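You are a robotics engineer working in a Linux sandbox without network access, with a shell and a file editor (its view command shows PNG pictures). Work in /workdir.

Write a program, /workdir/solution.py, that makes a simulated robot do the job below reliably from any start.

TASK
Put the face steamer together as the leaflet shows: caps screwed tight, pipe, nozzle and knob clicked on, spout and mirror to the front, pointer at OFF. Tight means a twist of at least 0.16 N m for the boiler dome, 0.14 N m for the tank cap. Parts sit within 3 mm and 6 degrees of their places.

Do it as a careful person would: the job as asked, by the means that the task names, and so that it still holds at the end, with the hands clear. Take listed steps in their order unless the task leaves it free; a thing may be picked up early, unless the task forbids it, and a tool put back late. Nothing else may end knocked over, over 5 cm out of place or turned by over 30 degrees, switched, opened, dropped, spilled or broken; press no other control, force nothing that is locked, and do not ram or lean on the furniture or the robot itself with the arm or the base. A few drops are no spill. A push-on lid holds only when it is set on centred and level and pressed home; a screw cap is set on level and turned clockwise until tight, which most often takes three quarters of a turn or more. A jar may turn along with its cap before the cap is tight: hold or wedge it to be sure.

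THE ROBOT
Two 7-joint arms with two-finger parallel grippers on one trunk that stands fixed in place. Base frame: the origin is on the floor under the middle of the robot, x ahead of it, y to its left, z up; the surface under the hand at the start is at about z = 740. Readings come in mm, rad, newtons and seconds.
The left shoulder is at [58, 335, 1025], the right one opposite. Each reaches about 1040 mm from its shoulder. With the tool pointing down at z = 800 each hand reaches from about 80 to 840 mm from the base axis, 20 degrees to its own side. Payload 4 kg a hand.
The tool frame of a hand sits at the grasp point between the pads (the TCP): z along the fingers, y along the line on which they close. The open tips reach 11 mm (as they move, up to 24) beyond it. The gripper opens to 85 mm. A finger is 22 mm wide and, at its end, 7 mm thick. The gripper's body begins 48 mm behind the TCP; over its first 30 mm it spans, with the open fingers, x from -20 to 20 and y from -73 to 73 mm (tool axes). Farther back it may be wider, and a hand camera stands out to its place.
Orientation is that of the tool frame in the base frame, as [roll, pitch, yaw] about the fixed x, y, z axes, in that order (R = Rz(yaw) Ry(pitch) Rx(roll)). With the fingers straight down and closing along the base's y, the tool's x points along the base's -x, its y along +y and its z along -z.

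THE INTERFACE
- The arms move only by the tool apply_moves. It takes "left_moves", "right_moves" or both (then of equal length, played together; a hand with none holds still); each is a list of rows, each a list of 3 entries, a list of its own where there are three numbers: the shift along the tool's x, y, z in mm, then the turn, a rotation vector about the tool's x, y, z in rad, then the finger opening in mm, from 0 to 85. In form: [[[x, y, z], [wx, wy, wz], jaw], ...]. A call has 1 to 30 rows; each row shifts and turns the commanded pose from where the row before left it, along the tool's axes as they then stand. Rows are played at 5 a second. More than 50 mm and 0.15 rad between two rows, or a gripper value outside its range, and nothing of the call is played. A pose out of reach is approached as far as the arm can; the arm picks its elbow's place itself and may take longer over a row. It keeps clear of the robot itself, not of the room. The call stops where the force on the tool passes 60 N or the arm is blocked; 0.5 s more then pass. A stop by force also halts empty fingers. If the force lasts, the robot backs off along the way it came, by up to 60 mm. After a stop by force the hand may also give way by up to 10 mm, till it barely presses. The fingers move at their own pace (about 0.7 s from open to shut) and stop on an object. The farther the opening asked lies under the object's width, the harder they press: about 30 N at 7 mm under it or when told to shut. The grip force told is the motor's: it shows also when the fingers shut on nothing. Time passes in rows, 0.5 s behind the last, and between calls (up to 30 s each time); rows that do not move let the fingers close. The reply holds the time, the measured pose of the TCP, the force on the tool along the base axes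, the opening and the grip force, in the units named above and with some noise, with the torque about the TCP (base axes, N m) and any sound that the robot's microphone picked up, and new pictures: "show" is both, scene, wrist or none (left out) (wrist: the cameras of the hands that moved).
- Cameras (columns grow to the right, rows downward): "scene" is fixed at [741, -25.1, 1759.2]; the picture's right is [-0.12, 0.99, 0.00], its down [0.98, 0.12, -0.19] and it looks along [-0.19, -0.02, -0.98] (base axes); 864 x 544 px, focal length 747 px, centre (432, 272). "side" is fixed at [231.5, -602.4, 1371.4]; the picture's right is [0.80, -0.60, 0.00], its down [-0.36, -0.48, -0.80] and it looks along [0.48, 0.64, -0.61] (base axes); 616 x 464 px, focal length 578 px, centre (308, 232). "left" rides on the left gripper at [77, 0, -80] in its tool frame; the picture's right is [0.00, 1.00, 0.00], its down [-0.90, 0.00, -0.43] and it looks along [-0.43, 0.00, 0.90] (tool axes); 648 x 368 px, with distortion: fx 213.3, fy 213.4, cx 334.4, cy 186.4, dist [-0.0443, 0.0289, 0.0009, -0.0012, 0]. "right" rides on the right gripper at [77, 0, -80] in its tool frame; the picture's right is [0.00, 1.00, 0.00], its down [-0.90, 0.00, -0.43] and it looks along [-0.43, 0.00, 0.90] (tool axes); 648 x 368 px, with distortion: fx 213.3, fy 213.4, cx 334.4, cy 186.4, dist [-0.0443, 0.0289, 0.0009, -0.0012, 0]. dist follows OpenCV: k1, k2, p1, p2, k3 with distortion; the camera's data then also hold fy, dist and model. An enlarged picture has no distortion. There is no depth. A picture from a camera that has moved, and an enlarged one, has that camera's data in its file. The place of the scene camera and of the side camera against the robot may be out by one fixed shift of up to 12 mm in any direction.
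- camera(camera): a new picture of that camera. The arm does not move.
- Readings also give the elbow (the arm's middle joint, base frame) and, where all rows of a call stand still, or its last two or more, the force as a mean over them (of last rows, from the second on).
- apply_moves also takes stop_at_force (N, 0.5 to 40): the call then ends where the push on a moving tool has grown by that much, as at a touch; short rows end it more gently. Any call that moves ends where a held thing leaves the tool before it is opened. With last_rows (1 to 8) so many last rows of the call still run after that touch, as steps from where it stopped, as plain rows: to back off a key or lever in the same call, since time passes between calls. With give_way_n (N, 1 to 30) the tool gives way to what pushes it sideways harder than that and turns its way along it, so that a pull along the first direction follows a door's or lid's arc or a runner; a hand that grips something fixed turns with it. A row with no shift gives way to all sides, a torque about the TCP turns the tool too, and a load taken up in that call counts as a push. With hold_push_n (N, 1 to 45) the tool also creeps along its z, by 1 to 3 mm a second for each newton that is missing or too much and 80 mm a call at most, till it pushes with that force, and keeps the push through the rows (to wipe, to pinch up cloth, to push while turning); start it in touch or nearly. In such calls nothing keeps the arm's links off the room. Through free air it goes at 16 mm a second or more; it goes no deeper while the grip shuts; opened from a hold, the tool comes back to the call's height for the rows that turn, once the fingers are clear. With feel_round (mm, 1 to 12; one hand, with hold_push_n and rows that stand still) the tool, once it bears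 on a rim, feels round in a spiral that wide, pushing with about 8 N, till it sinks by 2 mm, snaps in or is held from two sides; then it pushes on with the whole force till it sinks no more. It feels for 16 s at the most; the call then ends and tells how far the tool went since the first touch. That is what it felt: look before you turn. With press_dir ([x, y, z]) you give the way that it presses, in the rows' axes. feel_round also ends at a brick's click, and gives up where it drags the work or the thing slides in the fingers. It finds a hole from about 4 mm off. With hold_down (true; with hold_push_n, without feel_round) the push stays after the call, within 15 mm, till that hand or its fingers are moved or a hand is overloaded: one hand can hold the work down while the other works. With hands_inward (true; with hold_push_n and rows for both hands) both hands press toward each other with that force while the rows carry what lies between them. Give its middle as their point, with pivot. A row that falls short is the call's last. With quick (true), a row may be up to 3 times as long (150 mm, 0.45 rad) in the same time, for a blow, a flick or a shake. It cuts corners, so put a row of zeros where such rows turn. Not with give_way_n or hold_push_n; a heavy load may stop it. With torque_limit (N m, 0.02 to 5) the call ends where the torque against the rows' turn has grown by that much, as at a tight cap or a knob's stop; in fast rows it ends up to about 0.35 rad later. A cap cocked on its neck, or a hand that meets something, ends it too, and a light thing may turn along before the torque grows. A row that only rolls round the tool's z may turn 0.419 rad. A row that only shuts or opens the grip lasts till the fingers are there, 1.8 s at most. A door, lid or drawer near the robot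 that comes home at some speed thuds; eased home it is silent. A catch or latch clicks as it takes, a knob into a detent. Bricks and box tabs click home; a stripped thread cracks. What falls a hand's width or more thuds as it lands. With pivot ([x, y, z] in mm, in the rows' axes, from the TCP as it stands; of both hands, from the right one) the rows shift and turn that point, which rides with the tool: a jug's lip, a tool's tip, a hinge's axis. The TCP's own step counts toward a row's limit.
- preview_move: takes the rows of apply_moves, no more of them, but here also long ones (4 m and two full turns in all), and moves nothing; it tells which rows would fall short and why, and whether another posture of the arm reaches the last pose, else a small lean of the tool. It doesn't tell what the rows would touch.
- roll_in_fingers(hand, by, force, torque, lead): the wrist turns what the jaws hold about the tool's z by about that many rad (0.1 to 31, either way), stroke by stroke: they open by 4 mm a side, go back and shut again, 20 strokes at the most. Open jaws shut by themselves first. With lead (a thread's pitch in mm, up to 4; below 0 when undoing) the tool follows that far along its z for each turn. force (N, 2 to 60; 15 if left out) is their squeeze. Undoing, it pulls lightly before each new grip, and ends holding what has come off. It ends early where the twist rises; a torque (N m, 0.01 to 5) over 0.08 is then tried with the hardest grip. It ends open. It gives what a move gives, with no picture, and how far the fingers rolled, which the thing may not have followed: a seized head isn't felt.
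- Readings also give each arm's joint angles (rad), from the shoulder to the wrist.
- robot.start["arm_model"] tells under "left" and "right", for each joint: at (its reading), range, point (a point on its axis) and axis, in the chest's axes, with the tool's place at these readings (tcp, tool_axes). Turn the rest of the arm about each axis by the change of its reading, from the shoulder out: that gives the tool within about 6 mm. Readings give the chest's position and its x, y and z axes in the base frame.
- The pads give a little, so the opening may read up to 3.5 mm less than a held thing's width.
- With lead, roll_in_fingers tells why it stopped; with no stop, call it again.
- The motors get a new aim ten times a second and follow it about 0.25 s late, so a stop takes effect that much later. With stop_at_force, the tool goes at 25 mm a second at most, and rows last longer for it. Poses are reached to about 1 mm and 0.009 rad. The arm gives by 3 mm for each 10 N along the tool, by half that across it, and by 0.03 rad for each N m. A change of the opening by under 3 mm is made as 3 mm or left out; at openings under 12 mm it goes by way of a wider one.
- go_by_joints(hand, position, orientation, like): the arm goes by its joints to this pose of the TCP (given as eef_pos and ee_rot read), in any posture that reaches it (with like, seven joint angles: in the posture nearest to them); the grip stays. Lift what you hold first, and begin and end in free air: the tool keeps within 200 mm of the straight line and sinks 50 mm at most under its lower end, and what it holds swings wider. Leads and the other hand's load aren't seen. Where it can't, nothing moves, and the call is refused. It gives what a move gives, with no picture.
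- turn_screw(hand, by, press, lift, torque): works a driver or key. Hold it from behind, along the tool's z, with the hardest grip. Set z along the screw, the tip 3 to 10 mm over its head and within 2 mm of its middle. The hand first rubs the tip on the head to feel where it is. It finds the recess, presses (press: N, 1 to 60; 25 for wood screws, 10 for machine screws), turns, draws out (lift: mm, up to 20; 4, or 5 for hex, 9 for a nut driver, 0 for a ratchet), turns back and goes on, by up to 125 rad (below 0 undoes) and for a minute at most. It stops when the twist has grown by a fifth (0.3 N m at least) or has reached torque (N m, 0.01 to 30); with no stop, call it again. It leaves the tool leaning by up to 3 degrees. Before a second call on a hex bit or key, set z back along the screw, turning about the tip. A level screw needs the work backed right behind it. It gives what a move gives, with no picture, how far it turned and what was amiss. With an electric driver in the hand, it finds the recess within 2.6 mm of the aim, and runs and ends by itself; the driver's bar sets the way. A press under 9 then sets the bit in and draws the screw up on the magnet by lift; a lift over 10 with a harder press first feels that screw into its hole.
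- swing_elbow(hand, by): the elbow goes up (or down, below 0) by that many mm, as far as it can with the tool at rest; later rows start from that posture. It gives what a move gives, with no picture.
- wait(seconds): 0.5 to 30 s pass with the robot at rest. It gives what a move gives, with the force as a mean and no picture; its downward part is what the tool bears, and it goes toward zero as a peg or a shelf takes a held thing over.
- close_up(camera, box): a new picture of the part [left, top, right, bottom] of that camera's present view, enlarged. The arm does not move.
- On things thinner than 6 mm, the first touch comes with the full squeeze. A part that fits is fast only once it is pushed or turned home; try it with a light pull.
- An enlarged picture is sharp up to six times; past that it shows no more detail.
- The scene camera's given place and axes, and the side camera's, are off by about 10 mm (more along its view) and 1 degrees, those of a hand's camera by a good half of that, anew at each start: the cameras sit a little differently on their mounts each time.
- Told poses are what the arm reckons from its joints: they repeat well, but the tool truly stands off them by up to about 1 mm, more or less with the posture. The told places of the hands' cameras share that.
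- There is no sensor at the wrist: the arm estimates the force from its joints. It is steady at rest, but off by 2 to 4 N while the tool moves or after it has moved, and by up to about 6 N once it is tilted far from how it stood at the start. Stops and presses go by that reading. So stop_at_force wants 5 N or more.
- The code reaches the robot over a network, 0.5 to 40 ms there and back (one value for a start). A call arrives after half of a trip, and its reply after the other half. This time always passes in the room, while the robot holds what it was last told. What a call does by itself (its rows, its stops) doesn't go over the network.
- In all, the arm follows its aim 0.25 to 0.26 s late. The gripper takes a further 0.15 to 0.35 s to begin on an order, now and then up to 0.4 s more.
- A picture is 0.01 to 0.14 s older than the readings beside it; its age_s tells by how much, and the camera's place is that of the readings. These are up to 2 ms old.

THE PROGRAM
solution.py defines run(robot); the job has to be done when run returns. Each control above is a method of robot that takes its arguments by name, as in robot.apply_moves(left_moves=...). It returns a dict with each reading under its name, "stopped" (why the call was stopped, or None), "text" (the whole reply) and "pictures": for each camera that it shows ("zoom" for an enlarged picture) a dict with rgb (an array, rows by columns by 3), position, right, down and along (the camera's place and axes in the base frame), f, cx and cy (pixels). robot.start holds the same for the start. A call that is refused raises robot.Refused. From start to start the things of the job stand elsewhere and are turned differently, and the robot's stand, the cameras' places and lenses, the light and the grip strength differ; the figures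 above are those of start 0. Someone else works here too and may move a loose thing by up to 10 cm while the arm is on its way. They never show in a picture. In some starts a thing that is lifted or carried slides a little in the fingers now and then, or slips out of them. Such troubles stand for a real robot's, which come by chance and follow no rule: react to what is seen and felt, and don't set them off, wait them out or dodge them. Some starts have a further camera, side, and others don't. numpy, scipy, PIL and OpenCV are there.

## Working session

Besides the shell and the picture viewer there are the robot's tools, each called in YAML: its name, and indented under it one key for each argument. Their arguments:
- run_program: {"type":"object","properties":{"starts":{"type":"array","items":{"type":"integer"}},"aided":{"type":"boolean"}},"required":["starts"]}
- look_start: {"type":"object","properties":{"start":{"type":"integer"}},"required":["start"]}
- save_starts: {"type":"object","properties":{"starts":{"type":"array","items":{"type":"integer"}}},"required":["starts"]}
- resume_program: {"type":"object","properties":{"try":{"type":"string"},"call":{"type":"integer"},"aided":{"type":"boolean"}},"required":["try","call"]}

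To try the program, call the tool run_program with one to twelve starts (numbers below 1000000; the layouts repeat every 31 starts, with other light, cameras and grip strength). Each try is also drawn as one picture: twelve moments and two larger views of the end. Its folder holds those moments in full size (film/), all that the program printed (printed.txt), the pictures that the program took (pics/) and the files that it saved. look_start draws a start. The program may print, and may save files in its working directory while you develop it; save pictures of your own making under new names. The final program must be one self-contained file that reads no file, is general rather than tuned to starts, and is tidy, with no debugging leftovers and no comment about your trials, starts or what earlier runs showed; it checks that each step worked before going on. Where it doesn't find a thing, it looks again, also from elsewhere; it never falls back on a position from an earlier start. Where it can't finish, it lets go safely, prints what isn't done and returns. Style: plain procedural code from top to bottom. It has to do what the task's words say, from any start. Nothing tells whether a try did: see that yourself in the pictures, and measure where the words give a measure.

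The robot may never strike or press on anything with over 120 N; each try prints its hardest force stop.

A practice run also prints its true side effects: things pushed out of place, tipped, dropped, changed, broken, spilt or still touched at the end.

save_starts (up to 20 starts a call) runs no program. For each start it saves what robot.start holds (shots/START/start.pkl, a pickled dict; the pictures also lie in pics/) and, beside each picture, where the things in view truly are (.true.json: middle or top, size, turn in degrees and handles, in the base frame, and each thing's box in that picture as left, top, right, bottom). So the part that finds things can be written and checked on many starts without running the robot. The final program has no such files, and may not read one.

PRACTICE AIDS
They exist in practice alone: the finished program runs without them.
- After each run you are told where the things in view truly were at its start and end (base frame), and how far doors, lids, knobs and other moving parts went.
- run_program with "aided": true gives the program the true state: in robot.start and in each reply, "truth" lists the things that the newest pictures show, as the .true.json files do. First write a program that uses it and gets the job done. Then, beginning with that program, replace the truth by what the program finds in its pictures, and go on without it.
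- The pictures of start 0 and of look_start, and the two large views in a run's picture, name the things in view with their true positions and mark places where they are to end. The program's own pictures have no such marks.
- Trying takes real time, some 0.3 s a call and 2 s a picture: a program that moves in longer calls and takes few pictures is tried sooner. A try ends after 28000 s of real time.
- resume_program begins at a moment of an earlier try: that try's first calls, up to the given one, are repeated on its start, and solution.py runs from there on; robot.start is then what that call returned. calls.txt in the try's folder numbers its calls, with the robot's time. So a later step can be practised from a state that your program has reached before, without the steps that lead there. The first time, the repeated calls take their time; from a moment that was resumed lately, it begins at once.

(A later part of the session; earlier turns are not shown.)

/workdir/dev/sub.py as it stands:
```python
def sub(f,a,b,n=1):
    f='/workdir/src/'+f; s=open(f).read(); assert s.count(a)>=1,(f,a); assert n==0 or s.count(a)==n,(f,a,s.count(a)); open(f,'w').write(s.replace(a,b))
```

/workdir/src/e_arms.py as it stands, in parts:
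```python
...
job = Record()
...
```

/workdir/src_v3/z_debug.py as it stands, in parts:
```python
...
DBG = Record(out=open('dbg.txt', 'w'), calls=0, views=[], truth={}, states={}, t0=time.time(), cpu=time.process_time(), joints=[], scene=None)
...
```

```bash
cd /workdir && cat src/e_arms.py src/z_debug.py dev/x_drops.py dev/build.py
```

```text
# --------------------------------------------------------------------------------- the arms

DOWN = np.diag([-1.0, 1, -1, 1])
job = Record()


def call(control, **arguments):
    reply = getattr(job.robot, control)(**arguments)
    job.readings.update(reply)
    for line in reply['text'].splitlines():
        if line.startswith('heard'):
            job.snapped = (job.snapped or 'snap' in line or 'click' in line) and 'pop' not in line
    debug_reply(control, reply)  #D
    return reply


def tool_pose(arm):
    return shift(*job.readings[arm.name + '_eef_pos']) @ turn('xyz', np.degrees(job.readings[arm.name + '_ee_rot']))


def grip_width(arm):
    return job.readings[arm.name + '_grip_width']


def make_arm(name, side):
    start = job.robot.start
    model, picture = start['arm_model'][name], start['pictures'][name]
    shoulder, elbow, wrist = np.array(model['point'])[[1, 3, 5]]
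    arm = Record(name=name, side=side, opening=85, held=None, grasp=None, width=0, parked=False, failed=[],
                 mount=np.eye(4), white=None, shoulder=start['chest position'] + shoulder @ start['chest axes'],
                 upper=norm(elbow - shoulder), fore=norm(wrist - elbow), hand=norm(model['tcp'] - wrist))
    arm.aim, arm.lens = tool_pose(arm), make_view(picture)
    arm.eye = inverse(tool_pose(arm)) @ arm.lens.told
    return arm


def to_wrist(arm, tools):
    return tools[..., :3, 3] - arm.hand * tools[..., :3, 2] - arm.shoulder


def spare_reach(arm, tools):
    """By how much the arm could stretch farther than these poses ask."""
    return arm.upper + arm.fore - norm(to_wrist(arm, tools), axis=-1)


def forearm(arm, tools):
    """The direction of the forearm, with the elbow up."""
    line = to_wrist(arm, tools)
    far, line = norm(line, axis=-1, keepdims=True), unit(line)
    cosine = np.clip((far ** 2 + arm.fore ** 2 - arm.upper ** 2) / (2 * far * arm.fore), -1, 1)
    return cosine * line - np.sqrt(1 - cosine ** 2) * unit([0, 0, 1] - line * line[..., 2:])


def wrist_bend(arm, tools):
    return np.degrees(np.arccos(np.clip((forearm(arm, tools) * tools[..., :3, 2]).sum(axis=-1), -1, 1)))


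def winding(arm, tools):
    """How far the last joint is from the end of its range that it works near."""
    along, across = tools[..., :3, 2], tools[..., :3, 1]
    hinge = np.cross(forearm(arm, tools), along)
    angle = np.arctan2((np.cross(across, hinge) * along).sum(-1), (across * hinge).sum(-1))
    return (arm.side * np.degrees(angle) + 70) % 360 - 70


def tip_reach(opening):
    """How far the fingertips stand beyond the tool's origin."""
    return np.sqrt(57.15 ** 2 - (opening / 2 - 4.9) ** 2) - 32


def hand_points(opening):
    """Points on the outside of the fingers, the gripper's body and the camera."""
    points = []
    for back in (0, 8, 16, 24, 32, 40, 50, 60, 70, 85):
        outer = min(opening / 2 + np.interp(back, [0, 8, 30, 85], [7, 12, 12, 57]), 60 + 0.15 * opening)
        half = np.interp(back, [0, 8, 35, 50], [9, 11, 11, 20])
        points += [(x, side * y, tip_reach(opening) - back) for x in (-half, 0, half) for side in (-1, 1)
                   for y in np.linspace(opening / 2 + 1, outer, 2 + (back > 35))]
    points += [(45 * np.cos(a), 45 * np.sin(a), z) for a in np.arange(0, 6.2, 0.35) for z in (-80, -120)]
    points += [(50 * np.cos(a), 50 * np.sin(a), z) for a in np.arange(0, 6.2, 0.52) for z in (-165, -215, -265, -315)]
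    points += [(x, y, z) for x, z in ((58, -82), (72, -74), (86, -68), (100, -66), (110, -85)) for y in range(-27, 28, 9)]
    return np.array(points)


def finger_shape(opening):
    """A rough shape of the fingers, for telling what they hide from the camera."""
    end = tip_reach(opening)
    return joined(*[block('black', size, shift(0, side * (opening / 2 + y), z), spacing=30) for side in (-1, 1)
                    for size, y, z in (((23, 8, 40), 4.3, end - 39.5), ((26, 20, 52), 12, end - 60),
                                       ((40, 45, 30), 25, -70))])


def between(arm, start, goal, pitch, degrees):
    """Evenly spaced poses from start to goal that do not wind the last joint past its end."""
    def split(tool):
        yaw = np.degrees(np.arctan2(-tool[0, 1], tool[1, 1]))
        return yaw, turn('z', -yaw) @ shift(*-tool[:3, 3]) @ tool

    (yaw, tilt), (last_yaw, last_tilt) = split(start), split(goal)
    unwound = arm.side * (winding(arm, goal) - winding(arm, start))
    swing, lean = unwound + wrap(last_yaw - yaw - unwound), step_of(last_tilt @ inverse(tilt))
    way = goal[:3, 3] - start[:3, 3]
    count = int(max(norm(way) / pitch, (abs(swing) + norm(lean)) / degrees)) + 1
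    return np.array([shift(*start[:3, 3] + s * way) @ turn('z', yaw + s * swing) @ nudge(s * lean) @ tilt
                     for s in np.linspace(0, 1, count + 1)])


def play(arm, poses, in_touch=False, **options):
    """Take the tool through the poses, one to a row. Tells if it was stopped on the way.

    A tool in touch stands off its aim, so its rows start from that aim and not from the readings.
    """
    steps = [step_of(inverse(a) @ b) for a, b in zip([arm.aim if in_touch else tool_pose(arm), *poses], poses)]
    rows = [[step[:3].tolist(), np.radians(step[3:]).tolist(), float(arm.opening)] for step in steps]
    for first in range(0, len(rows), 30):
        if call('apply_moves', **{arm.name + '_moves': rows[first:first + 30]}, **options)['stopped']:
            arm.aim = tool_pose(arm)
            return True
    arm.aim = poses[-1]
    return False


def move(arm, goal, pitch=20, still=2, in_touch=False, **options):
    """A straight move, followed by rows in which the arm comes to rest. Tells if it was stopped."""
    poses = between(arm, arm.aim if in_touch else tool_pose(arm), goal, pitch, 6)[1:]
    return play(arm, [*poses] + [goal] * still, in_touch, **options)


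def set_opening(arm, opening):
    arm.opening = np.clip(opening, 0, 85)
    play(arm, [arm.aim], in_touch=True)


# ------------------------------------------------------------------------ keeping clear

MAP_CORNER, MAP_SIZE = np.array([100, -750]), np.array([900, 1500])


def fitted_poses():
    return {name: job.housing @ seat for name, seat in job.fitted.items()}


def things(without=None):
    """Shape and pose of all that is known to stand on the table."""
    parts = [(SHAPES[name], pose) for name, pose in {**job.loose, **fitted_poses()}.items() if name != without]
    return [(HOUSING, job.housing)] + [(TRAY, tray) for tray in job.trays] + parts


def height_maps(without, margins):
    """The height of the things on the table, grown sideways by each of the margins."""
    faces = np.concatenate([place(pose, shape['faces'][shape['normals'] @ pose[2, :3] > 0.05])
                            for shape, pose in things(without)])
    heights, tops = np.full(MAP_SIZE, TABLE, np.float32), faces[:, :, 2].max(axis=1)
    corners = np.round(faces[:, :, 1::-1] - MAP_CORNER[::-1]).astype(np.int32)
    for k in np.argsort(tops):
        cv2.fillConvexPoly(heights, corners[k], float(tops[k]))
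    return {margin: cv2.dilate(heights, cv2.getStructuringElement(cv2.MORPH_ELLIPSE, (2 * margin + 1,) * 2))
            for margin in margins}


def dips(heights, points):
    """How deep the points dip into a height map."""
    cells = np.clip(np.round(points[..., :2] - MAP_CORNER).astype(int), 0, MAP_SIZE - 1)
    return heights[cells[..., 0], cells[..., 1]] - points[..., 2]


def lift_needed(arm, tools):
    """By how much each of the tool poses must be raised for the hand and its load to keep well clear."""
    body = hand_points(arm.opening)
    if arm.held:
        load = place(inverse(arm.grasp), SHAPES[arm.held]['points'][::7])
        body = np.vstack([body, load, load + [0, 0, 18]])
    return np.maximum(dips(height_maps(arm.held, [13])[13], place(tools, body)).max(axis=-1) + 12, 0)


def table_top(spots):
    return np.full(len(spots), float(TABLE))


def ground(spots):
    """The height of the table, of a tray's floor or of the housing's deck at each of the spots."""
    heights = table_top(spots)
    for pose, half, top in [(tray, (118, 143), TRAY_FLOOR) for tray in job.trays] + [(job.housing, (105, 75), DECK)]:
        heights[(abs((spots[:, :2] - pose[:2, 3]) @ pose[:2, :2]) < half).all(axis=1)] = TABLE + top
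    return heights


def route(arm, goal):
    """Tool poses up from where it is, over all that is in the way, and down to the goal."""
    start, routes = tool_pose(arm), []
    for bow in (0, 30, -30, 70, 130, 200):
        path = between(arm, start, goal, 9, 2.5)
        inward = unit(arm.shoulder[:2] - path[:, :2, 3])
        path[:, :2, 3] += inward * bow * np.sin(np.linspace(0, np.pi, len(path)))[:, None]
        needed = path[:, 2, 3] + lift_needed(arm, path)
        needed = np.minimum(np.maximum.accumulate(needed), np.maximum.accumulate(needed[::-1])[::-1])
        run = np.r_[0, np.cumsum(norm(np.diff(path[:, :2, 3], axis=0), axis=1))]
        path[:, 2, 3] = (needed - 0.8 * abs(run[:, None] - run)).max(axis=1)
        short = max(0, 4 - spare_reach(arm, path).min())
        routes.append((50 * short + abs(bow) + path[:, 2, 3].max() / 2, path))
        if not short:
            break
    path = min(routes, key=lambda entry: entry[0])[1]
    corners = [start, path[0], *path[:-1:3], path[-1], path[-1], goal]
    return [pose for a, b in zip(corners, corners[1:]) for pose in between(arm, a, b, 42, 8)[1:]] + [goal] * 2


def travel(arm, goal):
    """Go to the goal by a free route, with the other arm out of the way. Tells if it arrived."""
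    for other in job.arms:
        if other is not arm:
            park(other)
    arm.parked = False
    stopped = play(arm, route(arm, goal))
    miss = step_of(inverse(goal) @ tool_pose(arm))
    debug_miss(arm, miss)  #D
    return not stopped and norm(miss[:3]) < 5 and norm(miss[3:]) < 2.5


def over(tool, opening, height, way=np.array([0, 0, 1])):
    """The tool raised that way, if need be, until its lowest point is at that height."""
    return shift(*way / way[2] * max(0, height - place(tool, hand_points(opening))[:, 2].min())) @ tool


def parking_pose(arm):
    return shift(350, arm.side * 380, TABLE + 260) @ turn('z', arm.side * 50) @ DOWN


def park(arm):
    for _ in range(3):
        if not arm.parked:
            arm.opening = arm.opening if arm.held else 85
            arm.parked = not play(arm, route(arm, parking_pose(arm)))


def unwind(arm):
    """Bring the arm to its parking pose in the posture that the planning counts on."""
    pose = parking_pose(arm)
    for lift in (0, 60):
        try:
            call('go_by_joints', hand=arm.name, position=(pose[:3, 3] + [0, 0, lift]).tolist(),
                 orientation=Rotation.from_matrix(pose[:3, :3]).as_euler('xyz').tolist(),
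                 like=[-0.3, 0.1, -0.3, 1.9, 0.1, 1.1, 2.3])
            break
        except job.robot.Refused:
            continue
    set_opening(arm, 85)
    arm.parked = True


import pickle, time, traceback
np.set_printoptions(precision=2, suppress=True, linewidth=200)
def debug_heat(name, heat): cv2.imwrite('heat_%d_%s.png' % (DBG.calls, name), (heat * 255).astype(np.uint8))
def debug_plan(plan):
    t = plan.source @ plan.grasp; e = (plan.stage if plan.stage is not None else seat_of(plan)); p = e @ plan.grasp
    debug('plan', plan.name, plan.arm.name, 'cost %.1f w %.1f' % (plan.cost, plan.width), 'lean', plan.lean, 'tilt %.0f->%.0f' % (tilt_of(plan.source), tilt_of(e)),
          'tool %.0f/%.0f->%.0f/%.0f' % (np.degrees(np.arcsin(t[2, 0])), np.degrees(np.arcsin(t[2, 1])), np.degrees(np.arcsin(p[2, 0])), np.degrees(np.arcsin(p[2, 1]))),
          'wind %.0f->%.0f bend %.0f->%.0f' % (winding(plan.arm, t), winding(plan.arm, p), wrist_bend(plan.arm, t), wrist_bend(plan.arm, p)), 'staged' * (plan.stage is not None), 'backwards' * bool(plan.backwards))
def debug_screw(plan):
    return ''
    call('camera', camera='scene'); t = DBG.truth.get(plan.name, {})
    return 'yaw %s %s housing %s %s' % (t.get('yaw'), t.get('centre'), DBG.truth['housing']['yaw'], DBG.truth['housing']['centre'])
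DBG = Record(out=open('dbg.txt', 'w'), calls=0, views=[], truth={}, states={}, t0=time.time(), cpu=time.process_time(), joints=[], scene=None)
OLD = dict(cucumber='chunk', nozzle='head', filter='cartridge', battery='pack')
def debug(*a):
    a = ['%.2f' % x if isinstance(x, (float, np.floating)) else x for x in a]
    _print('[%d %.0f]' % (DBG.calls, job.readings['time']), *a, file=DBG.out, flush=True)
_print = print
def print(*a):
    debug(*a); t = ' '.join(map(str, a))
    if 'in place' not in t: _print(t[-600:])
def debug_reply(control, reply):
    DBG.calls += 1
    if control == 'apply_moves':
        for a in job.arms: DBG.joints.append((a.name, tool_pose(a), reply[a.name + '_joint angles'], reply[a.name + '_elbow']))
    if control == 'camera' and DBG.scene is None and 'scene' in reply['pictures']: p = reply['pictures']['scene']; DBG.scene = {**p, 'rgb': cv2.imencode('.jpg', p['rgb'], [cv2.IMWRITE_JPEG_QUALITY, 95])[1]}
    for t in reply.get('truth', []): DBG.truth[t['name'].split()[-1]] = t
    extra = [l.split('; the commanded')[0] for l in reply['text'].split('\n') if any(k in l for k in ('heard', 'stopped', 'reach', 'short'))]
    if extra: debug('   !', ' | '.join(extra)[:260])
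def debug_miss(arm, miss):
    if norm(miss[:3]) > 1 or norm(miss[3:]) > .5: debug('   miss', miss, job.readings[arm.name + '_joint angles'])
def debug_view(arm, view, picture):
    view.log = dict(call=DBG.calls, pic={k: v for k, v in picture.items() if k != 'rgb'}, png=cv2.imencode('.png', picture['rgb'])[1], mount=arm.mount, white=arm.white, hand=arm.name, tool=tool_pose(arm), w=grip_width(arm), fits=[], truth=dict(DBG.truth),
                    housing=job.housing, loose=dict(job.loose), fitted=dict(job.fitted), trays=list(job.trays), held=arm.held, grasp=arm.grasp)
    DBG.views.append(view.log)
def debug_fit(view, name, shape, pose, others, quality):
    e = outline(view, shape, pose, others)
    if len(e.points) < 5: return
    f, s = match_edges(view, e, pose, 2); px = project(view, pose, e.points)
    view.log['fits'].append((name, pose, quality, px.astype(np.float32), (s > .4) & (norm(f - px, axis=1) < 1)))
def truth_error(name, pose):
    t = DBG.truth.get(OLD.get(name, name))
    if not t: return ''
    p = SHAPES[name]['points']; c = place(pose, ((p.min(0) + p.max(0)) / 2)[None])[0]
    return 'true-est %s tilt %s/%.0f yaw %.0f' % ((t['centre'] - c).round(1), t.get('tilt'), tilt_of(pose), wrap(t['yaw'] - yaw_of(pose)) if PARTS[name].symmetry else 0)
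def debug_state(name):
    debug('=====', name, 'real %.0f cpu %.0f' % (time.time() - DBG.t0, time.process_time() - DBG.cpu))
    DBG.states[name] = pickle.dumps(dict(calls=DBG.calls, job={k: v for k, v in vars(job).items() if k not in ('robot', 'readings', 'arms', 'scene')}, arms=[{k: v for k, v in vars(a).items() if k != 'lens'} for a in job.arms]))
def debug_resume():
    if RESUME is None: return False
    s, pic, pose = pickle.loads(RESUME); s = pickle.loads(s); DBG.calls = s['calls']; vars(job).update(s['job'])
    job.scene = make_view({**pic, 'rgb': cv2.imdecode(pic['rgb'], 1)}); job.scene.pose = pose
    for a, b in zip(job.arms, s['arms']): vars(a).update(b); a.aim = tool_pose(a)
    return True
def debug_end():
    debug('end', 'real %.0f cpu %.0f' % (time.time() - DBG.t0, time.process_time() - DBG.cpu))
    pickle.dump(dict(views=DBG.views, states=DBG.states, joints=DBG.joints, scene=(DBG.scene, getattr(getattr(job, 'scene', None), 'pose', None))), open('log.pkl', 'wb'))
_run = run
def run(robot):
    if RESUME is not None and 'pictures' not in robot.start or not all(h in robot.start.get('pictures', {}) for h in ('left', 'right')):
        robot.start['pictures'] = {h: robot.camera(camera=h)['pictures'][h] for h in ('left', 'right')}
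    if 'arm_model' not in robot.start: robot.start['arm_model'] = ARM_MODEL
    try: _run(robot)
    except Exception:
        print(traceback.format_exc()); debug_end()

# ---- test harness: each part is let slip once, 0.8-3 s after lift-off; a failure skips what depends on it
import random
X = Record(rng=random.Random(round(time.time() * 1000) % 100000), left={}, timer=None, res=[], only=None, rate=0.4, rates=dict(tank=1, mirror=0, cup=0.7, dome=0.7, ring=0.7))
_call, _assemble, _grip = call, assemble, grip
def grip(plan, pose):
    ok = _grip(plan, pose)
    X.timer = X.rng.uniform(0.8, 3) if ok and X.left.get(plan.name) else None
    return ok
def call(control, **kw):
    arm = next((a for a in job.arms if a.held), None) if control == 'apply_moves' else None
    rows = arm and kw.get(arm.name + '_moves')
    if rows and X.timer is not None:
        k = max(int(X.timer / 0.2), 0)
        if k < len(rows):
            X.timer = None; X.left[arm.held] -= 1
            rows = rows[:k + 3]
            for r in rows[max(k - 2, 0):]: r[2] = float(min(arm.width + 8, 85))
            _call(control, **{arm.name + '_moves': rows})
            debug('   ! DROPPED', arm.held, held_pose(arm)[:3, 3])
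            reply = dict(_call(control, **{arm.name + '_moves': [[[0, 0, 0], [0, 0, 0], float(arm.opening)]]}))
            reply['stopped'] = 'left the tool'
            return reply
        X.timer -= 0.2 * len(rows) + 0.5
    return _call(control, **kw)
NEEDS = dict(ring=['cup'], basket=['cup'], cucumber=['basket'], filter=['tank'], cap=['tank'], pipe=['dome'], nozzle=['pipe'])
def assemble(name):
    if X.only and name not in X.only or any(n not in job.fitted for n in NEEDS.get(name, [])): return
    X.left[name] = int(X.rng.random() < X.rates.get(name, X.rate)); t = job.readings['time']; dropped = X.left[name]
    try: _assemble(name); X.res.append('%s%s %.0f' % (name, '*' * dropped, job.readings['time'] - t))
    except Unfinished as e:
        X.res.append('%s FAIL' % name); debug('FAILED', e)
        for a in job.arms:
            if a.held: set_opening(a, 85); a.held = None
_debug_end = debug_end
def debug_end():
    _print(', '.join(X.res)); _debug_end()
_call2 = call
def call(control, **kw):
    if job.readings['time'] > X.cap: raise RuntimeError('time cap')
    return _call2(control, **kw)
X.cap = 2200
import sys,glob,re,pickle
# build.py [final] | [debug [run_dir part]]
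extra=''
if '-x' in sys.argv: i=sys.argv.index('-x'); extra=open(sys.argv[i+1]).read(); del sys.argv[i:i+2]
parts=sorted(glob.glob('/workdir/src/[a-y]_*.py')); s=''.join(open(p).read() for p in parts)
if sys.argv[1:2]==['final']:
    s=''.join(l for l in s.splitlines(True) if not l.rstrip().endswith('#D'))
else:
    res=None
    if len(sys.argv)>2:
        L=pickle.load(open(sys.argv[2]+'/log.pkl','rb')); res=L['states'][sys.argv[3]]; print('resume at call',pickle.loads(res)['calls']); res=pickle.dumps((res,*L['scene']))
    am=pickle.load(open('/workdir/shots/0/start.pkl','rb'))['arm_model']
    s+='\nRESUME=%r\nARM_MODEL=%r\n'%(res,am)+open('/workdir/src/z_debug.py').read()+extra
open('/workdir/solution.py','w').write(s); compile(s,'s','exec'); print(len(s.splitlines()),'lines')
```

```bash
cd /workdir && cat src/f_looking.py
```

```text
# ---------------------------------------------------------------------------------- looking

class Unfinished(Exception):
    """The job cannot be carried on."""


def around(pose, radius, height=0):
    """The corners of an upright box round a pose."""
    return pose[:3, 3] + np.array([(x, y, z) for x in (-radius, radius) for y in (-radius, radius) for z in (0, height)])


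def round_part(name, pose, margin):
    """Points that take in a part and a margin round it."""
    return place(pose, SHAPES[name]['points'][::5])[:, None] + around(np.eye(4), margin)


def upright(pose):
    return shift(*pose[:3, 3]) @ turn('z', yaw_of(pose))


def on_table(pose):
    return shift(z=TABLE - pose[2, 3]) @ upright(pose)


def nearest_arm(pose):
    return min(job.arms, key=lambda arm: gap(pose, shift(*arm.shoulder)))


def look(arm, points):
    """An enlarged picture from the hand's camera that takes in the points."""
    tool, lens = tool_pose(arm), arm.lens
    lens.pose = tool @ arm.eye @ arm.mount
    pixels = np.clip(project(lens, np.eye(4), points.reshape(-1, 3)), 0, lens.size)
    half = np.maximum(np.ptp(pixels, axis=0) / 2 + 6, 40)
    half = np.minimum(np.maximum(half, half[::-1] * [1, 0.55]), lens.size / 2)
    middle = np.clip((pixels.min(axis=0) + pixels.max(axis=0)) / 2, half, lens.size - half)
    box = np.r_[middle - half, middle + half].astype(int).tolist()
    picture = call('close_up', camera=arm.name, box=box)['pictures']['zoom']
    view = make_view(picture, arm.mount, arm.white)
    view.blockers = [(finger_shape(grip_width(arm)), tool)]
    debug_view(arm, view, picture)  #D
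    return view


def look_at_scene(white=None):
    """A picture of the whole table, with the arms out of the way."""
    for arm in job.arms:
        park(arm)
    return make_view(call('camera', camera='scene')['pictures']['scene'], white=white)


def aim_camera(arm, target, distance, swing, lean=0):
    """Aim the hand's camera down at the target from that distance, or from as near as the arm gets."""
    outward = unit(np.r_[target[:2, 3] - arm.shoulder[:2], 0])
    yaw = np.degrees(np.arctan2(outward[1], outward[0])) + arm.side * swing
    tool = turn('z', yaw) @ turn('y', -lean) @ DOWN
    tool = shift(*target[:3, 3] - place(tool @ arm.eye, np.array([[0, 0.12, 1]]) * distance)[0]) @ tool
    tool = over(tool, 85, TABLE + 170)
    while spare_reach(arm, tool) < 25 and gap(tool, shift(*arm.shoulder)) > 300:
        tool = shift(*-5 * outward) @ tool
    if not arm.held and arm.opening < 85:
        set_opening(arm, 85)
    travel(arm, shift(z=lift_needed(arm, tool)) @ tool)


# ------------------------------------------------------------------------ finding the housing

def find_housing_and_trays():
    """A first, rough idea of where they stand. Returns the housing's pose as the scene camera has it."""
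    middle = np.array([600, 0])
    for _ in range(3):
        job.scene = look_at_scene()
        score, housing = search(job.scene, HOUSING, turns(range(0, 360, 20)), middle, 500, table_top, (8, 0.8, 7), 6)[0]
        found = [housing]
        for tray_score, tray in search(job.scene, TRAY, turns(range(0, 180, 15)), middle, 600, table_top, (8, 0.8, 7), 8):
            if tray_score > 0.08 and all(gap(tray, other) > 200 for other in found):
                found.append(tray)
        debug('scene', score, len(found))  #D
        if score > 0.25 and len(found) >= 3:
            job.housing, *job.trays = [on_table(pose) for pose in found[:3]]
            return housing
        for arm in job.arms:
            move(arm, shift(-40, 40 * arm.side) @ tool_pose(arm))
    raise Unfinished('the housing and its two trays were not found')


def steamer_shape():
    """The housing together with the fitted parts that show well and sit exactly."""
    return joined(HOUSING, *[moved(SHAPES[name], seat) for name, seat in job.fitted.items()
                             if name not in ('ring', 'cucumber', 'mirror')])


def search_housing(view, slack, least):
    """The housing's pose if the view shows it with the least score near where it was seen last, else None."""
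    for reach, yaws, enough in ((50, (-3, 3), 0.22), (150, range(-66, 67, 12), least)):
        found = search(view, steamer_shape(), turns(yaw_of(job.housing) + np.array(yaws)), job.housing[:2, 3], reach,
                       table_top, (slack, slack / 10, 7), 3)
        debug('  search housing', reach, found[0][0] if found else None)  #D
        if found and found[0][0] > enough:
            return found[0][1]


def solve_mount(arm, views, housings):
    """Fit the camera's mount and the housing's pose to the sightings. Tells if they agree."""
    housing = housings[-1]
    seen = [inverse(view.pose) @ pose for view, pose in zip(views, housings)]

    def residuals(x):
        errors = [step_of(inverse(housing @ nudge(x[6:])) @ view.told @ nudge(x[:6]) @ pose)
                  for view, pose in zip(views, seen)]
        found = housing @ nudge(x[6:])
        return np.r_[(errors / np.array([0.5, 0.5, 0.5, 0.15, 0.15, 0.1])).ravel(),
                     x[:6] / [6, 6, 6, 0.7, 0.7, 0.7], (found[2, 3] - TABLE) / 0.7, found[:2, 2] / 0.001]

    for _ in range(2):
        x = least_squares(residuals, np.zeros(12), loss='soft_l1', f_scale=2).x
        arm.mount, job.housing = nudge(x[:6]), upright(housing @ nudge(x[6:]))
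        for k, view in enumerate(views):
            view.pose = view.told @ arm.mount
            seen[k] = inverse(view.pose) @ fit([view], HOUSING, job.housing, [1.5, 1.5, 1.5, 0.5, 0.5, 0.5])[0]
    debug('mount', step_of(arm.mount), 'housing', step_of(job.housing), 'residual', abs(residuals(x)).max())  #D
    return abs(residuals(x)).max() < 5


def calibrate(arm):
    """Work out how the camera really sits on the hand, and its colour cast, from four views of the housing."""
    stations = [(300, 15, 0), (240, 15, 20), (230, 95, 0), (230, 165, 0), (260, 60, 12), (260, 140, 0)]
    views, housings = [], []
    for distance, swing, lean in stations * 3:
        aim_camera(arm, job.housing @ shift(z=DECK), distance, swing, lean)
        for radius in (125, 260):
            view = look(arm, around(job.housing @ shift(z=DECK), radius, 40))
            housing = search_housing(view, 7, 0.22)
            if housing is not None:
                views.append(view)
                housings.append(housing)
                job.housing = on_table(housing)
                break
        if len(views) == 4:
            if solve_mount(arm, views, housings):
                arm.white = np.median([view.white / view.white[1] for view in views], axis=0)
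                return
            views, housings, arm.mount, job.housing = [], [], np.eye(4), on_table(housing)
    raise Unfinished(f'the {arm.name} camera does not find the housing')


def refit_housing(view, others):
    """Correct the housing's pose by a close view of it. Tells if it still stands there."""
    shape, deck = steamer_shape(), job.housing @ shift(z=DECK)
    pose, quality = fit([view], shape, job.housing, [0.8, 0.8, 0.5, 0.05, 0.05, 0.2], deck, others, tries=2)
    if quality < 0.4:
        pushed, pushed_quality = fit([view], shape, job.housing, [5, 5, 0.3, 0.05, 0.05, 2], deck, others, tries=8)
        debug('  housing pushed? %.2f %.2f' % (quality, pushed_quality), step_of(inverse(job.housing) @ pushed))  #D
        if pushed_quality > quality + 0.08:
            pose, quality = pushed, pushed_quality
    debug_fit(view, 'housing', shape, pose, others, quality)  #D
    debug('  housing %.2f' % quality, step_of(inverse(job.housing) @ pose))  #D
    if quality > 0.25:
        job.housing = upright(pose)
    return quality > 0.25


def find_housing(arm):
    """Look for the housing from higher up, when it is not where it stood."""
    for swing in (15, 80, 140):
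        aim_camera(arm, job.housing @ shift(z=DECK), 380, swing)
        housing = search_housing(look(arm, around(job.housing, 230, 100)), 0.5, 0.07)
        if housing is not None:
            before, job.housing = job.housing, upright(housing)
            if refit_housing(look(arm, around(job.housing, 110, 100)), ()):
                return True
            job.housing = before
    return False


# -------------------------------------------------------------------- finding standing parts

def share_in_sight(view, shape, pose, others):
    """How much of a thing's outline is neither hidden nor out of the picture."""
    whole = outline(unobstructed(view), shape, pose, most=300)
    return outline(view, shape, pose, others, 300).weights.sum() / max(whole.weights.sum(), 1)


def refit(view, name, pose, spread=(2, 2, 0.5, 0.1, 0.1, 4)):
    """Fit a resting part near a pose. Returns its pose and how well it looks like the part."""
    shape, others, fallen = SHAPES[name], things(name), tilt_of(pose) > 6
    spread = np.array(spread) * [1, 1, 1, 1, 1, PARTS[name].symmetry > 0 or fallen]
    if name == 'mirror' or fallen:
        spread[3:5] = np.maximum(spread[3:5], 1)
    pivot = middle_of(shape, pose) if fallen else pose[:3, 3]
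    pose, quality = fit([view], shape, pose, spread, shift(*pivot), others, tries=3)
    debug_fit(view, name, shape, pose, others, quality)  #D
    return pose, quality * colour_scores(view, shape, pose, pose, others) * (1.25 if fallen else 1)


def confirm(arm, view, name, pose):
    """Refit a part, in an enlarged picture if the view leaves a doubt."""
    found, score = refit(view, name, pose)
    if score < 1.2 * PARTS[name].likeness:
        debug('  doubt', name, score)  #D
        view = look(arm, round_part(name, pose, 25))
        if name == 'knob' and tilt_of(pose) < 6:
            pose = best_yaw(view, SHAPES[name], pose)
        found, score = refit(view, name, pose)
    return found, score


def trace(name, pose):
    """Remember where a part has been, as a place to look for it."""
    spot = middle_of(SHAPES[name], pose)
    job.traces[name] = [spot] + [earlier for earlier in job.traces.get(name, []) if norm((earlier - spot)[:2]) > 15][:2]


def note(name, pose):
    job.loose[name] = pose
    trace(name, pose)


def check_parts(arm, view, middle, reach):
    """Correct the poses of the loose parts that should show in the view, and note those that are gone.

    A part that has been missed twice during one step is taken to be hard to see from here.
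    """
    for name, pose in list(job.loose.items()):
        if norm(pose[:2, 3] - middle) < reach and share_in_sight(view, SHAPES[name], pose, things(name)) > 0.7:
            pose, score = confirm(arm, view, name, pose)
            if score > PARTS[name].likeness:
                note(name, pose)
            elif job.alarms.count(name) < 2:
                debug('missing', name, score, truth_error(name, pose))  #D
                job.alarms.append(name)
                job.missing.append(name)
                del job.loose[name]


def has_room(name, pose):
    """Whether the part can be at pose beside the other parts."""
    def radius(name):
        return np.ptp(SHAPES[name]['points'], axis=0).min() / 2

    def apart(other, at):
        offset = middle_of(SHAPES[name], pose) - middle_of(SHAPES[other], at)
        return norm(offset[:2] if max(tilt_of(pose), tilt_of(at)) < 6 and other in job.loose else offset)

    return all(apart(other, at) > 0.8 * (radius(name) + radius(other))
               for other, at in {**job.loose, **fitted_poses()}.items() if other != name)


def spot_parts(arm, view, names, middle, reach):
    """Look for those of the parts that have not been seen yet, standing as they were laid out."""
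    found = []
    for name in names:
        if name not in job.traces:
            part, shape = PARTS[name], SHAPES[name]
            rests = shift(z=part.stands) @ turns([0] if part.round else range(0, part.symmetry, 20))
            for score, pose in search(view, shape, rests, middle, reach, ground, (0.5, 0.05, 0 if part.round else 7)):
                if score > 0.05 and name == 'knob':
                    pose, score = refit(view, name, best_yaw(view, shape, pose), [1, 1, 0.5, 0, 0, 5])
                if score > 0.6 * part.likeness and share_in_sight(view, shape, pose, ()) > 0.5:
                    found.append((score, name, pose))
    for _, name, pose in sorted(found, key=lambda entry: -entry[0]):
        if name not in job.loose and has_room(name, pose):
            pose, score = confirm(arm, view, name, pose)
            debug('found' if score > PARTS[name].likeness else 'not', name, _, score, pose[:3, 3], yaw_of(pose), truth_error(name, pose))  #D
            if score > PARTS[name].likeness:
                note(name, pose)


def survey(number, swing=10, lean=3):
    """Look down on a tray and note where it and the parts round it stand."""
    tray = job.trays[number]
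    arm, middle = nearest_arm(tray), tray[:2, 3]
    aim_camera(arm, tray, 370, swing, lean)
    view = look(arm, around(tray, 185, 40))
    found = search(view, TRAY, turns(yaw_of(tray) + np.array([-3, 3])), middle, 110, table_top, (0.5, 0.05, 7), 2)
    if found and found[0][0] > 0.1:
        job.trays[number] = found[0][1]
    spot_parts(arm, view, PARTS, middle, 175)
    if 'mirror' not in job.traces:
        spot_parts(arm, look(arm, around(tray, 185, 160)), ['mirror'], middle, 175)


# ------------------------------------------------------------------------- finding lost parts

def attitudes(name, tilts, headings=18):
    """Poses in which the part, at these tilts, just touches level ground with its middle over the origin."""
    part, shape, rests = PARTS[name], SHAPES[name], []
    for tilt in tilts:
        count = max(1, round(headings * np.sin(np.radians(tilt))))
        rolls = [0] if part.round else range(0, part.symmetry, 20 if count == 1 else 45 if tilt < 50 else 90)
        for heading, roll in product(np.arange(count) * 360 / count, rolls):
            pose = turn('z', heading) @ turn('x', tilt) @ turn('z', roll) @ shift(*-middle_of(shape))
            rests.append(shift(z=-place(pose, shape['points'])[:, 2].min()) @ pose)
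    return rests


def pin_down(views, name, middle, reach):
    """The pose, in any attitude round middle, in which the part looks most like the views, and its score."""
    part, shape, others = PARTS[name], SHAPES[name], things(name)

    def settle(pose):
        if name == 'knob':
            pose = best_yaw(views[0], shape, pose, others)
        for spread in ([2.5, 2.5, 4, 4, 4, 4], [1, 1, 1.5, 2, 2, 2]):
            pose, _ = fit(views, shape, pose, spread, shift(*middle_of(shape, pose)), others, tries=3)
        scores, weights = [], []
        for view in views:
            near, quality = fit([view], shape, pose, [0.6] * 6, shift(*middle_of(shape, pose)), others, tries=0)
            scores.append(quality * colour_scores(view, shape, near, near, others))
            weights.append(outline(view, shape, near, others, 300).weights.sum() + 1)
        return np.average(scores, weights=weights) * has_room(name, pose) * (0.7 if tilt_of(pose) > 120 else 1), pose

    def flipped(pose, axis):
        return pose @ shift(*middle_of(shape)) @ turn(axis, 180) @ shift(*-middle_of(shape))

    rests = attitudes(name, (0, 20, 40, 60, 75, 90, 110, 130, 155, 180))
    guesses = [entry for view in views for entry in search(view, shape, rests, middle, reach, ground, (4, 6, 6), 4)]
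    found = [settle(pose) for score, pose in guesses if score > 0.03]
    if found:
        best = max(found, key=lambda entry: entry[0])[1]
        found += [settle(flipped(best, axis)) for axis in ('x' if part.round else 'xyz')]
    debug('  pin down', name, ' '.join('%.2f/%.0f' % (s, tilt_of(p)) for s, p in found))  #D
    score, pose = max(found, key=lambda entry: entry[0], default=(0, np.eye(4)))
    return flipped(pose, 'x') if part.reversible and tilt_of(pose) > 90 else pose, score


def inspect(name, spot, swings):
    """Look closely at a spot from three sides. Returns the part's likeliest pose there, and its score."""
    spot = shift(*spot[:2], ground(spot[None])[0])
    arm, length, views = nearest_arm(spot), length_of(SHAPES[name]), []
    reach = max(30, 0.45 * length)
    for swing in swings:
        aim_camera(arm, shift(z=20) @ spot, 210, swing)
        views.append(look(arm, around(spot, reach + max(25, 0.4 * length), min(length, 90))))
        views[-1].log['about'] = name, spot  #D
    pose, score = pin_down(views, name, spot[:2, 3], reach)
    debug('inspect', name, spot[:3, 3], 'score', score, pose[:3, 3], truth_error(name, pose))  #D
    for view in views: debug_fit(view, name, SHAPES[name], pose, things(name), score)  #D
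    return pose, score


def uncovered(poses, border):
    """A mask of the scene picture that is zero on and round the parts at these poses."""
    mask = np.ones(job.scene.size[::-1], np.float32)
    for name, pose in poses.items():
        hull = cv2.convexHull(np.round(project(job.scene, pose, SHAPES[name]['points'])).astype(np.int32))
        cv2.fillConvexPoly(mask, hull, 0)
        cv2.polylines(mask, [hull], True, 0, border)
    return mask


def paint_out_parts():
    """Turn the first scene picture into one of the bare table and trays."""
    bare, hues = uncovered(job.loose, 13), job.scene.hues
    filling = cv2.GaussianBlur(hues * bare[..., None], (0, 0), 12) / (cv2.GaussianBlur(bare, (0, 0), 12)[..., None] + 1e-9)
    job.scene.hues = np.where(bare[..., None], hues, filling)


def strange_spots(name):
    """Spots where something unaccounted for shows the part's main colours, likeliest first."""
    now = look_at_scene(job.scene.white)

    def match(colour):
        return np.exp(-0.5 * (((now.hues - COLOURS[colour][:3]) / COLOURS[colour][3:]) ** 2).sum(axis=-1))

    colours, counts = np.unique(SHAPES[name]['spot_colours'], return_counts=True)
    alike = np.max([match(colour) for colour in colours[(counts > 0.15 * counts.sum()) & (colours != 'shiny')]], axis=0)
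    change = np.clip(norm((now.hues - job.scene.hues) * [1, 1, 0.5], axis=2) / 0.2 - 0.7, 0.05, 1)
    heat = change * (0.1 + alike / (alike + 2 * match('blue') + 0.1)) * uncovered({**job.loose, **fitted_poses()}, 5)
    spots = np.mgrid[200:960:4, -700:700:4].reshape(2, -1).T
    spots = np.c_[spots, ground(spots) + 20]
    pixels = project(job.scene, np.eye(4), spots).reshape(190, -1, 2)
    scores, found = sample(cv2.GaussianBlur(heat.astype(np.float32), (0, 0), 7), pixels).ravel(), []
    distance = np.min([norm((spots - spot)[:, :2], axis=1) for spot in job.traces.get(name, [job.housing[:3, 3]])], axis=0)
    scores = scores / (1 + (distance / 170) ** 2)
    while len(found) < 5:
        debug('  spot', spots[scores.argmax()], scores.max())  #D
        found.append(spots[scores.argmax()])
        scores[norm(spots - found[-1], axis=1) < 45] = -1
    debug_heat(name, heat)  #D
    return found


def likely_spots(name, first, thorough):
    """Yield the spots at which to look for a part."""
    yield from first
    traces, strange = job.traces.get(name, []), strange_spots(name)
    yield from strange[:2] + traces + strange[2:]
    if thorough and traces:
        yield from traces[0] + 58 * turns(range(0, 360, 60))[:, :3, 0]


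def hunt(name, first=(), thorough=False):
    """Find a part that has been moved or has fallen, and note its pose. Tells if it was found."""
    likeness, visited, pose, score = PARTS[name].likeness, [], None, 0
    for spot in likely_spots(name, first, thorough):
        if all(norm((spot - earlier)[:2]) > 15 for earlier in visited):
            visited.append(spot)
            sighting = inspect(name, spot, (40, 130, 200) if thorough else (10, 90, 170))
            pose, score = max((pose, score), sighting, key=lambda entry: entry[1])
        if score > (1.6 if len(visited) < 3 else 1.25) * likeness:
            break
    if score > (0.6 if thorough else 0.8) * likeness:
        note(name, pose)
    return name in job.loose


def find_parts(wanted):
    """Make sure of the wanted part's place, and look for any other that has gone from its own."""
    for (swing, lean), number in product(((70, 0), (30, 20)), range(len(job.trays))):
        if wanted not in job.traces:
            survey(number, swing, lean)
    while job.missing:
        hunt(job.missing.pop())
    if not (wanted in job.loose or hunt(wanted) or hunt(wanted, thorough=True)):
        raise Unfinished(f'the {wanted} was not found')
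```

```bash
cd /workdir && python3 - <<'E'
exec(open('dev/sub.py').read())
sub('z_debug.py', """    DBG.calls += 1
""", """    DBG.calls += 1
    if job.readings['time'] > 2600: raise RuntimeError('time cap')
""")
E
python3 dev/build.py
```

```text
1750 lines
```

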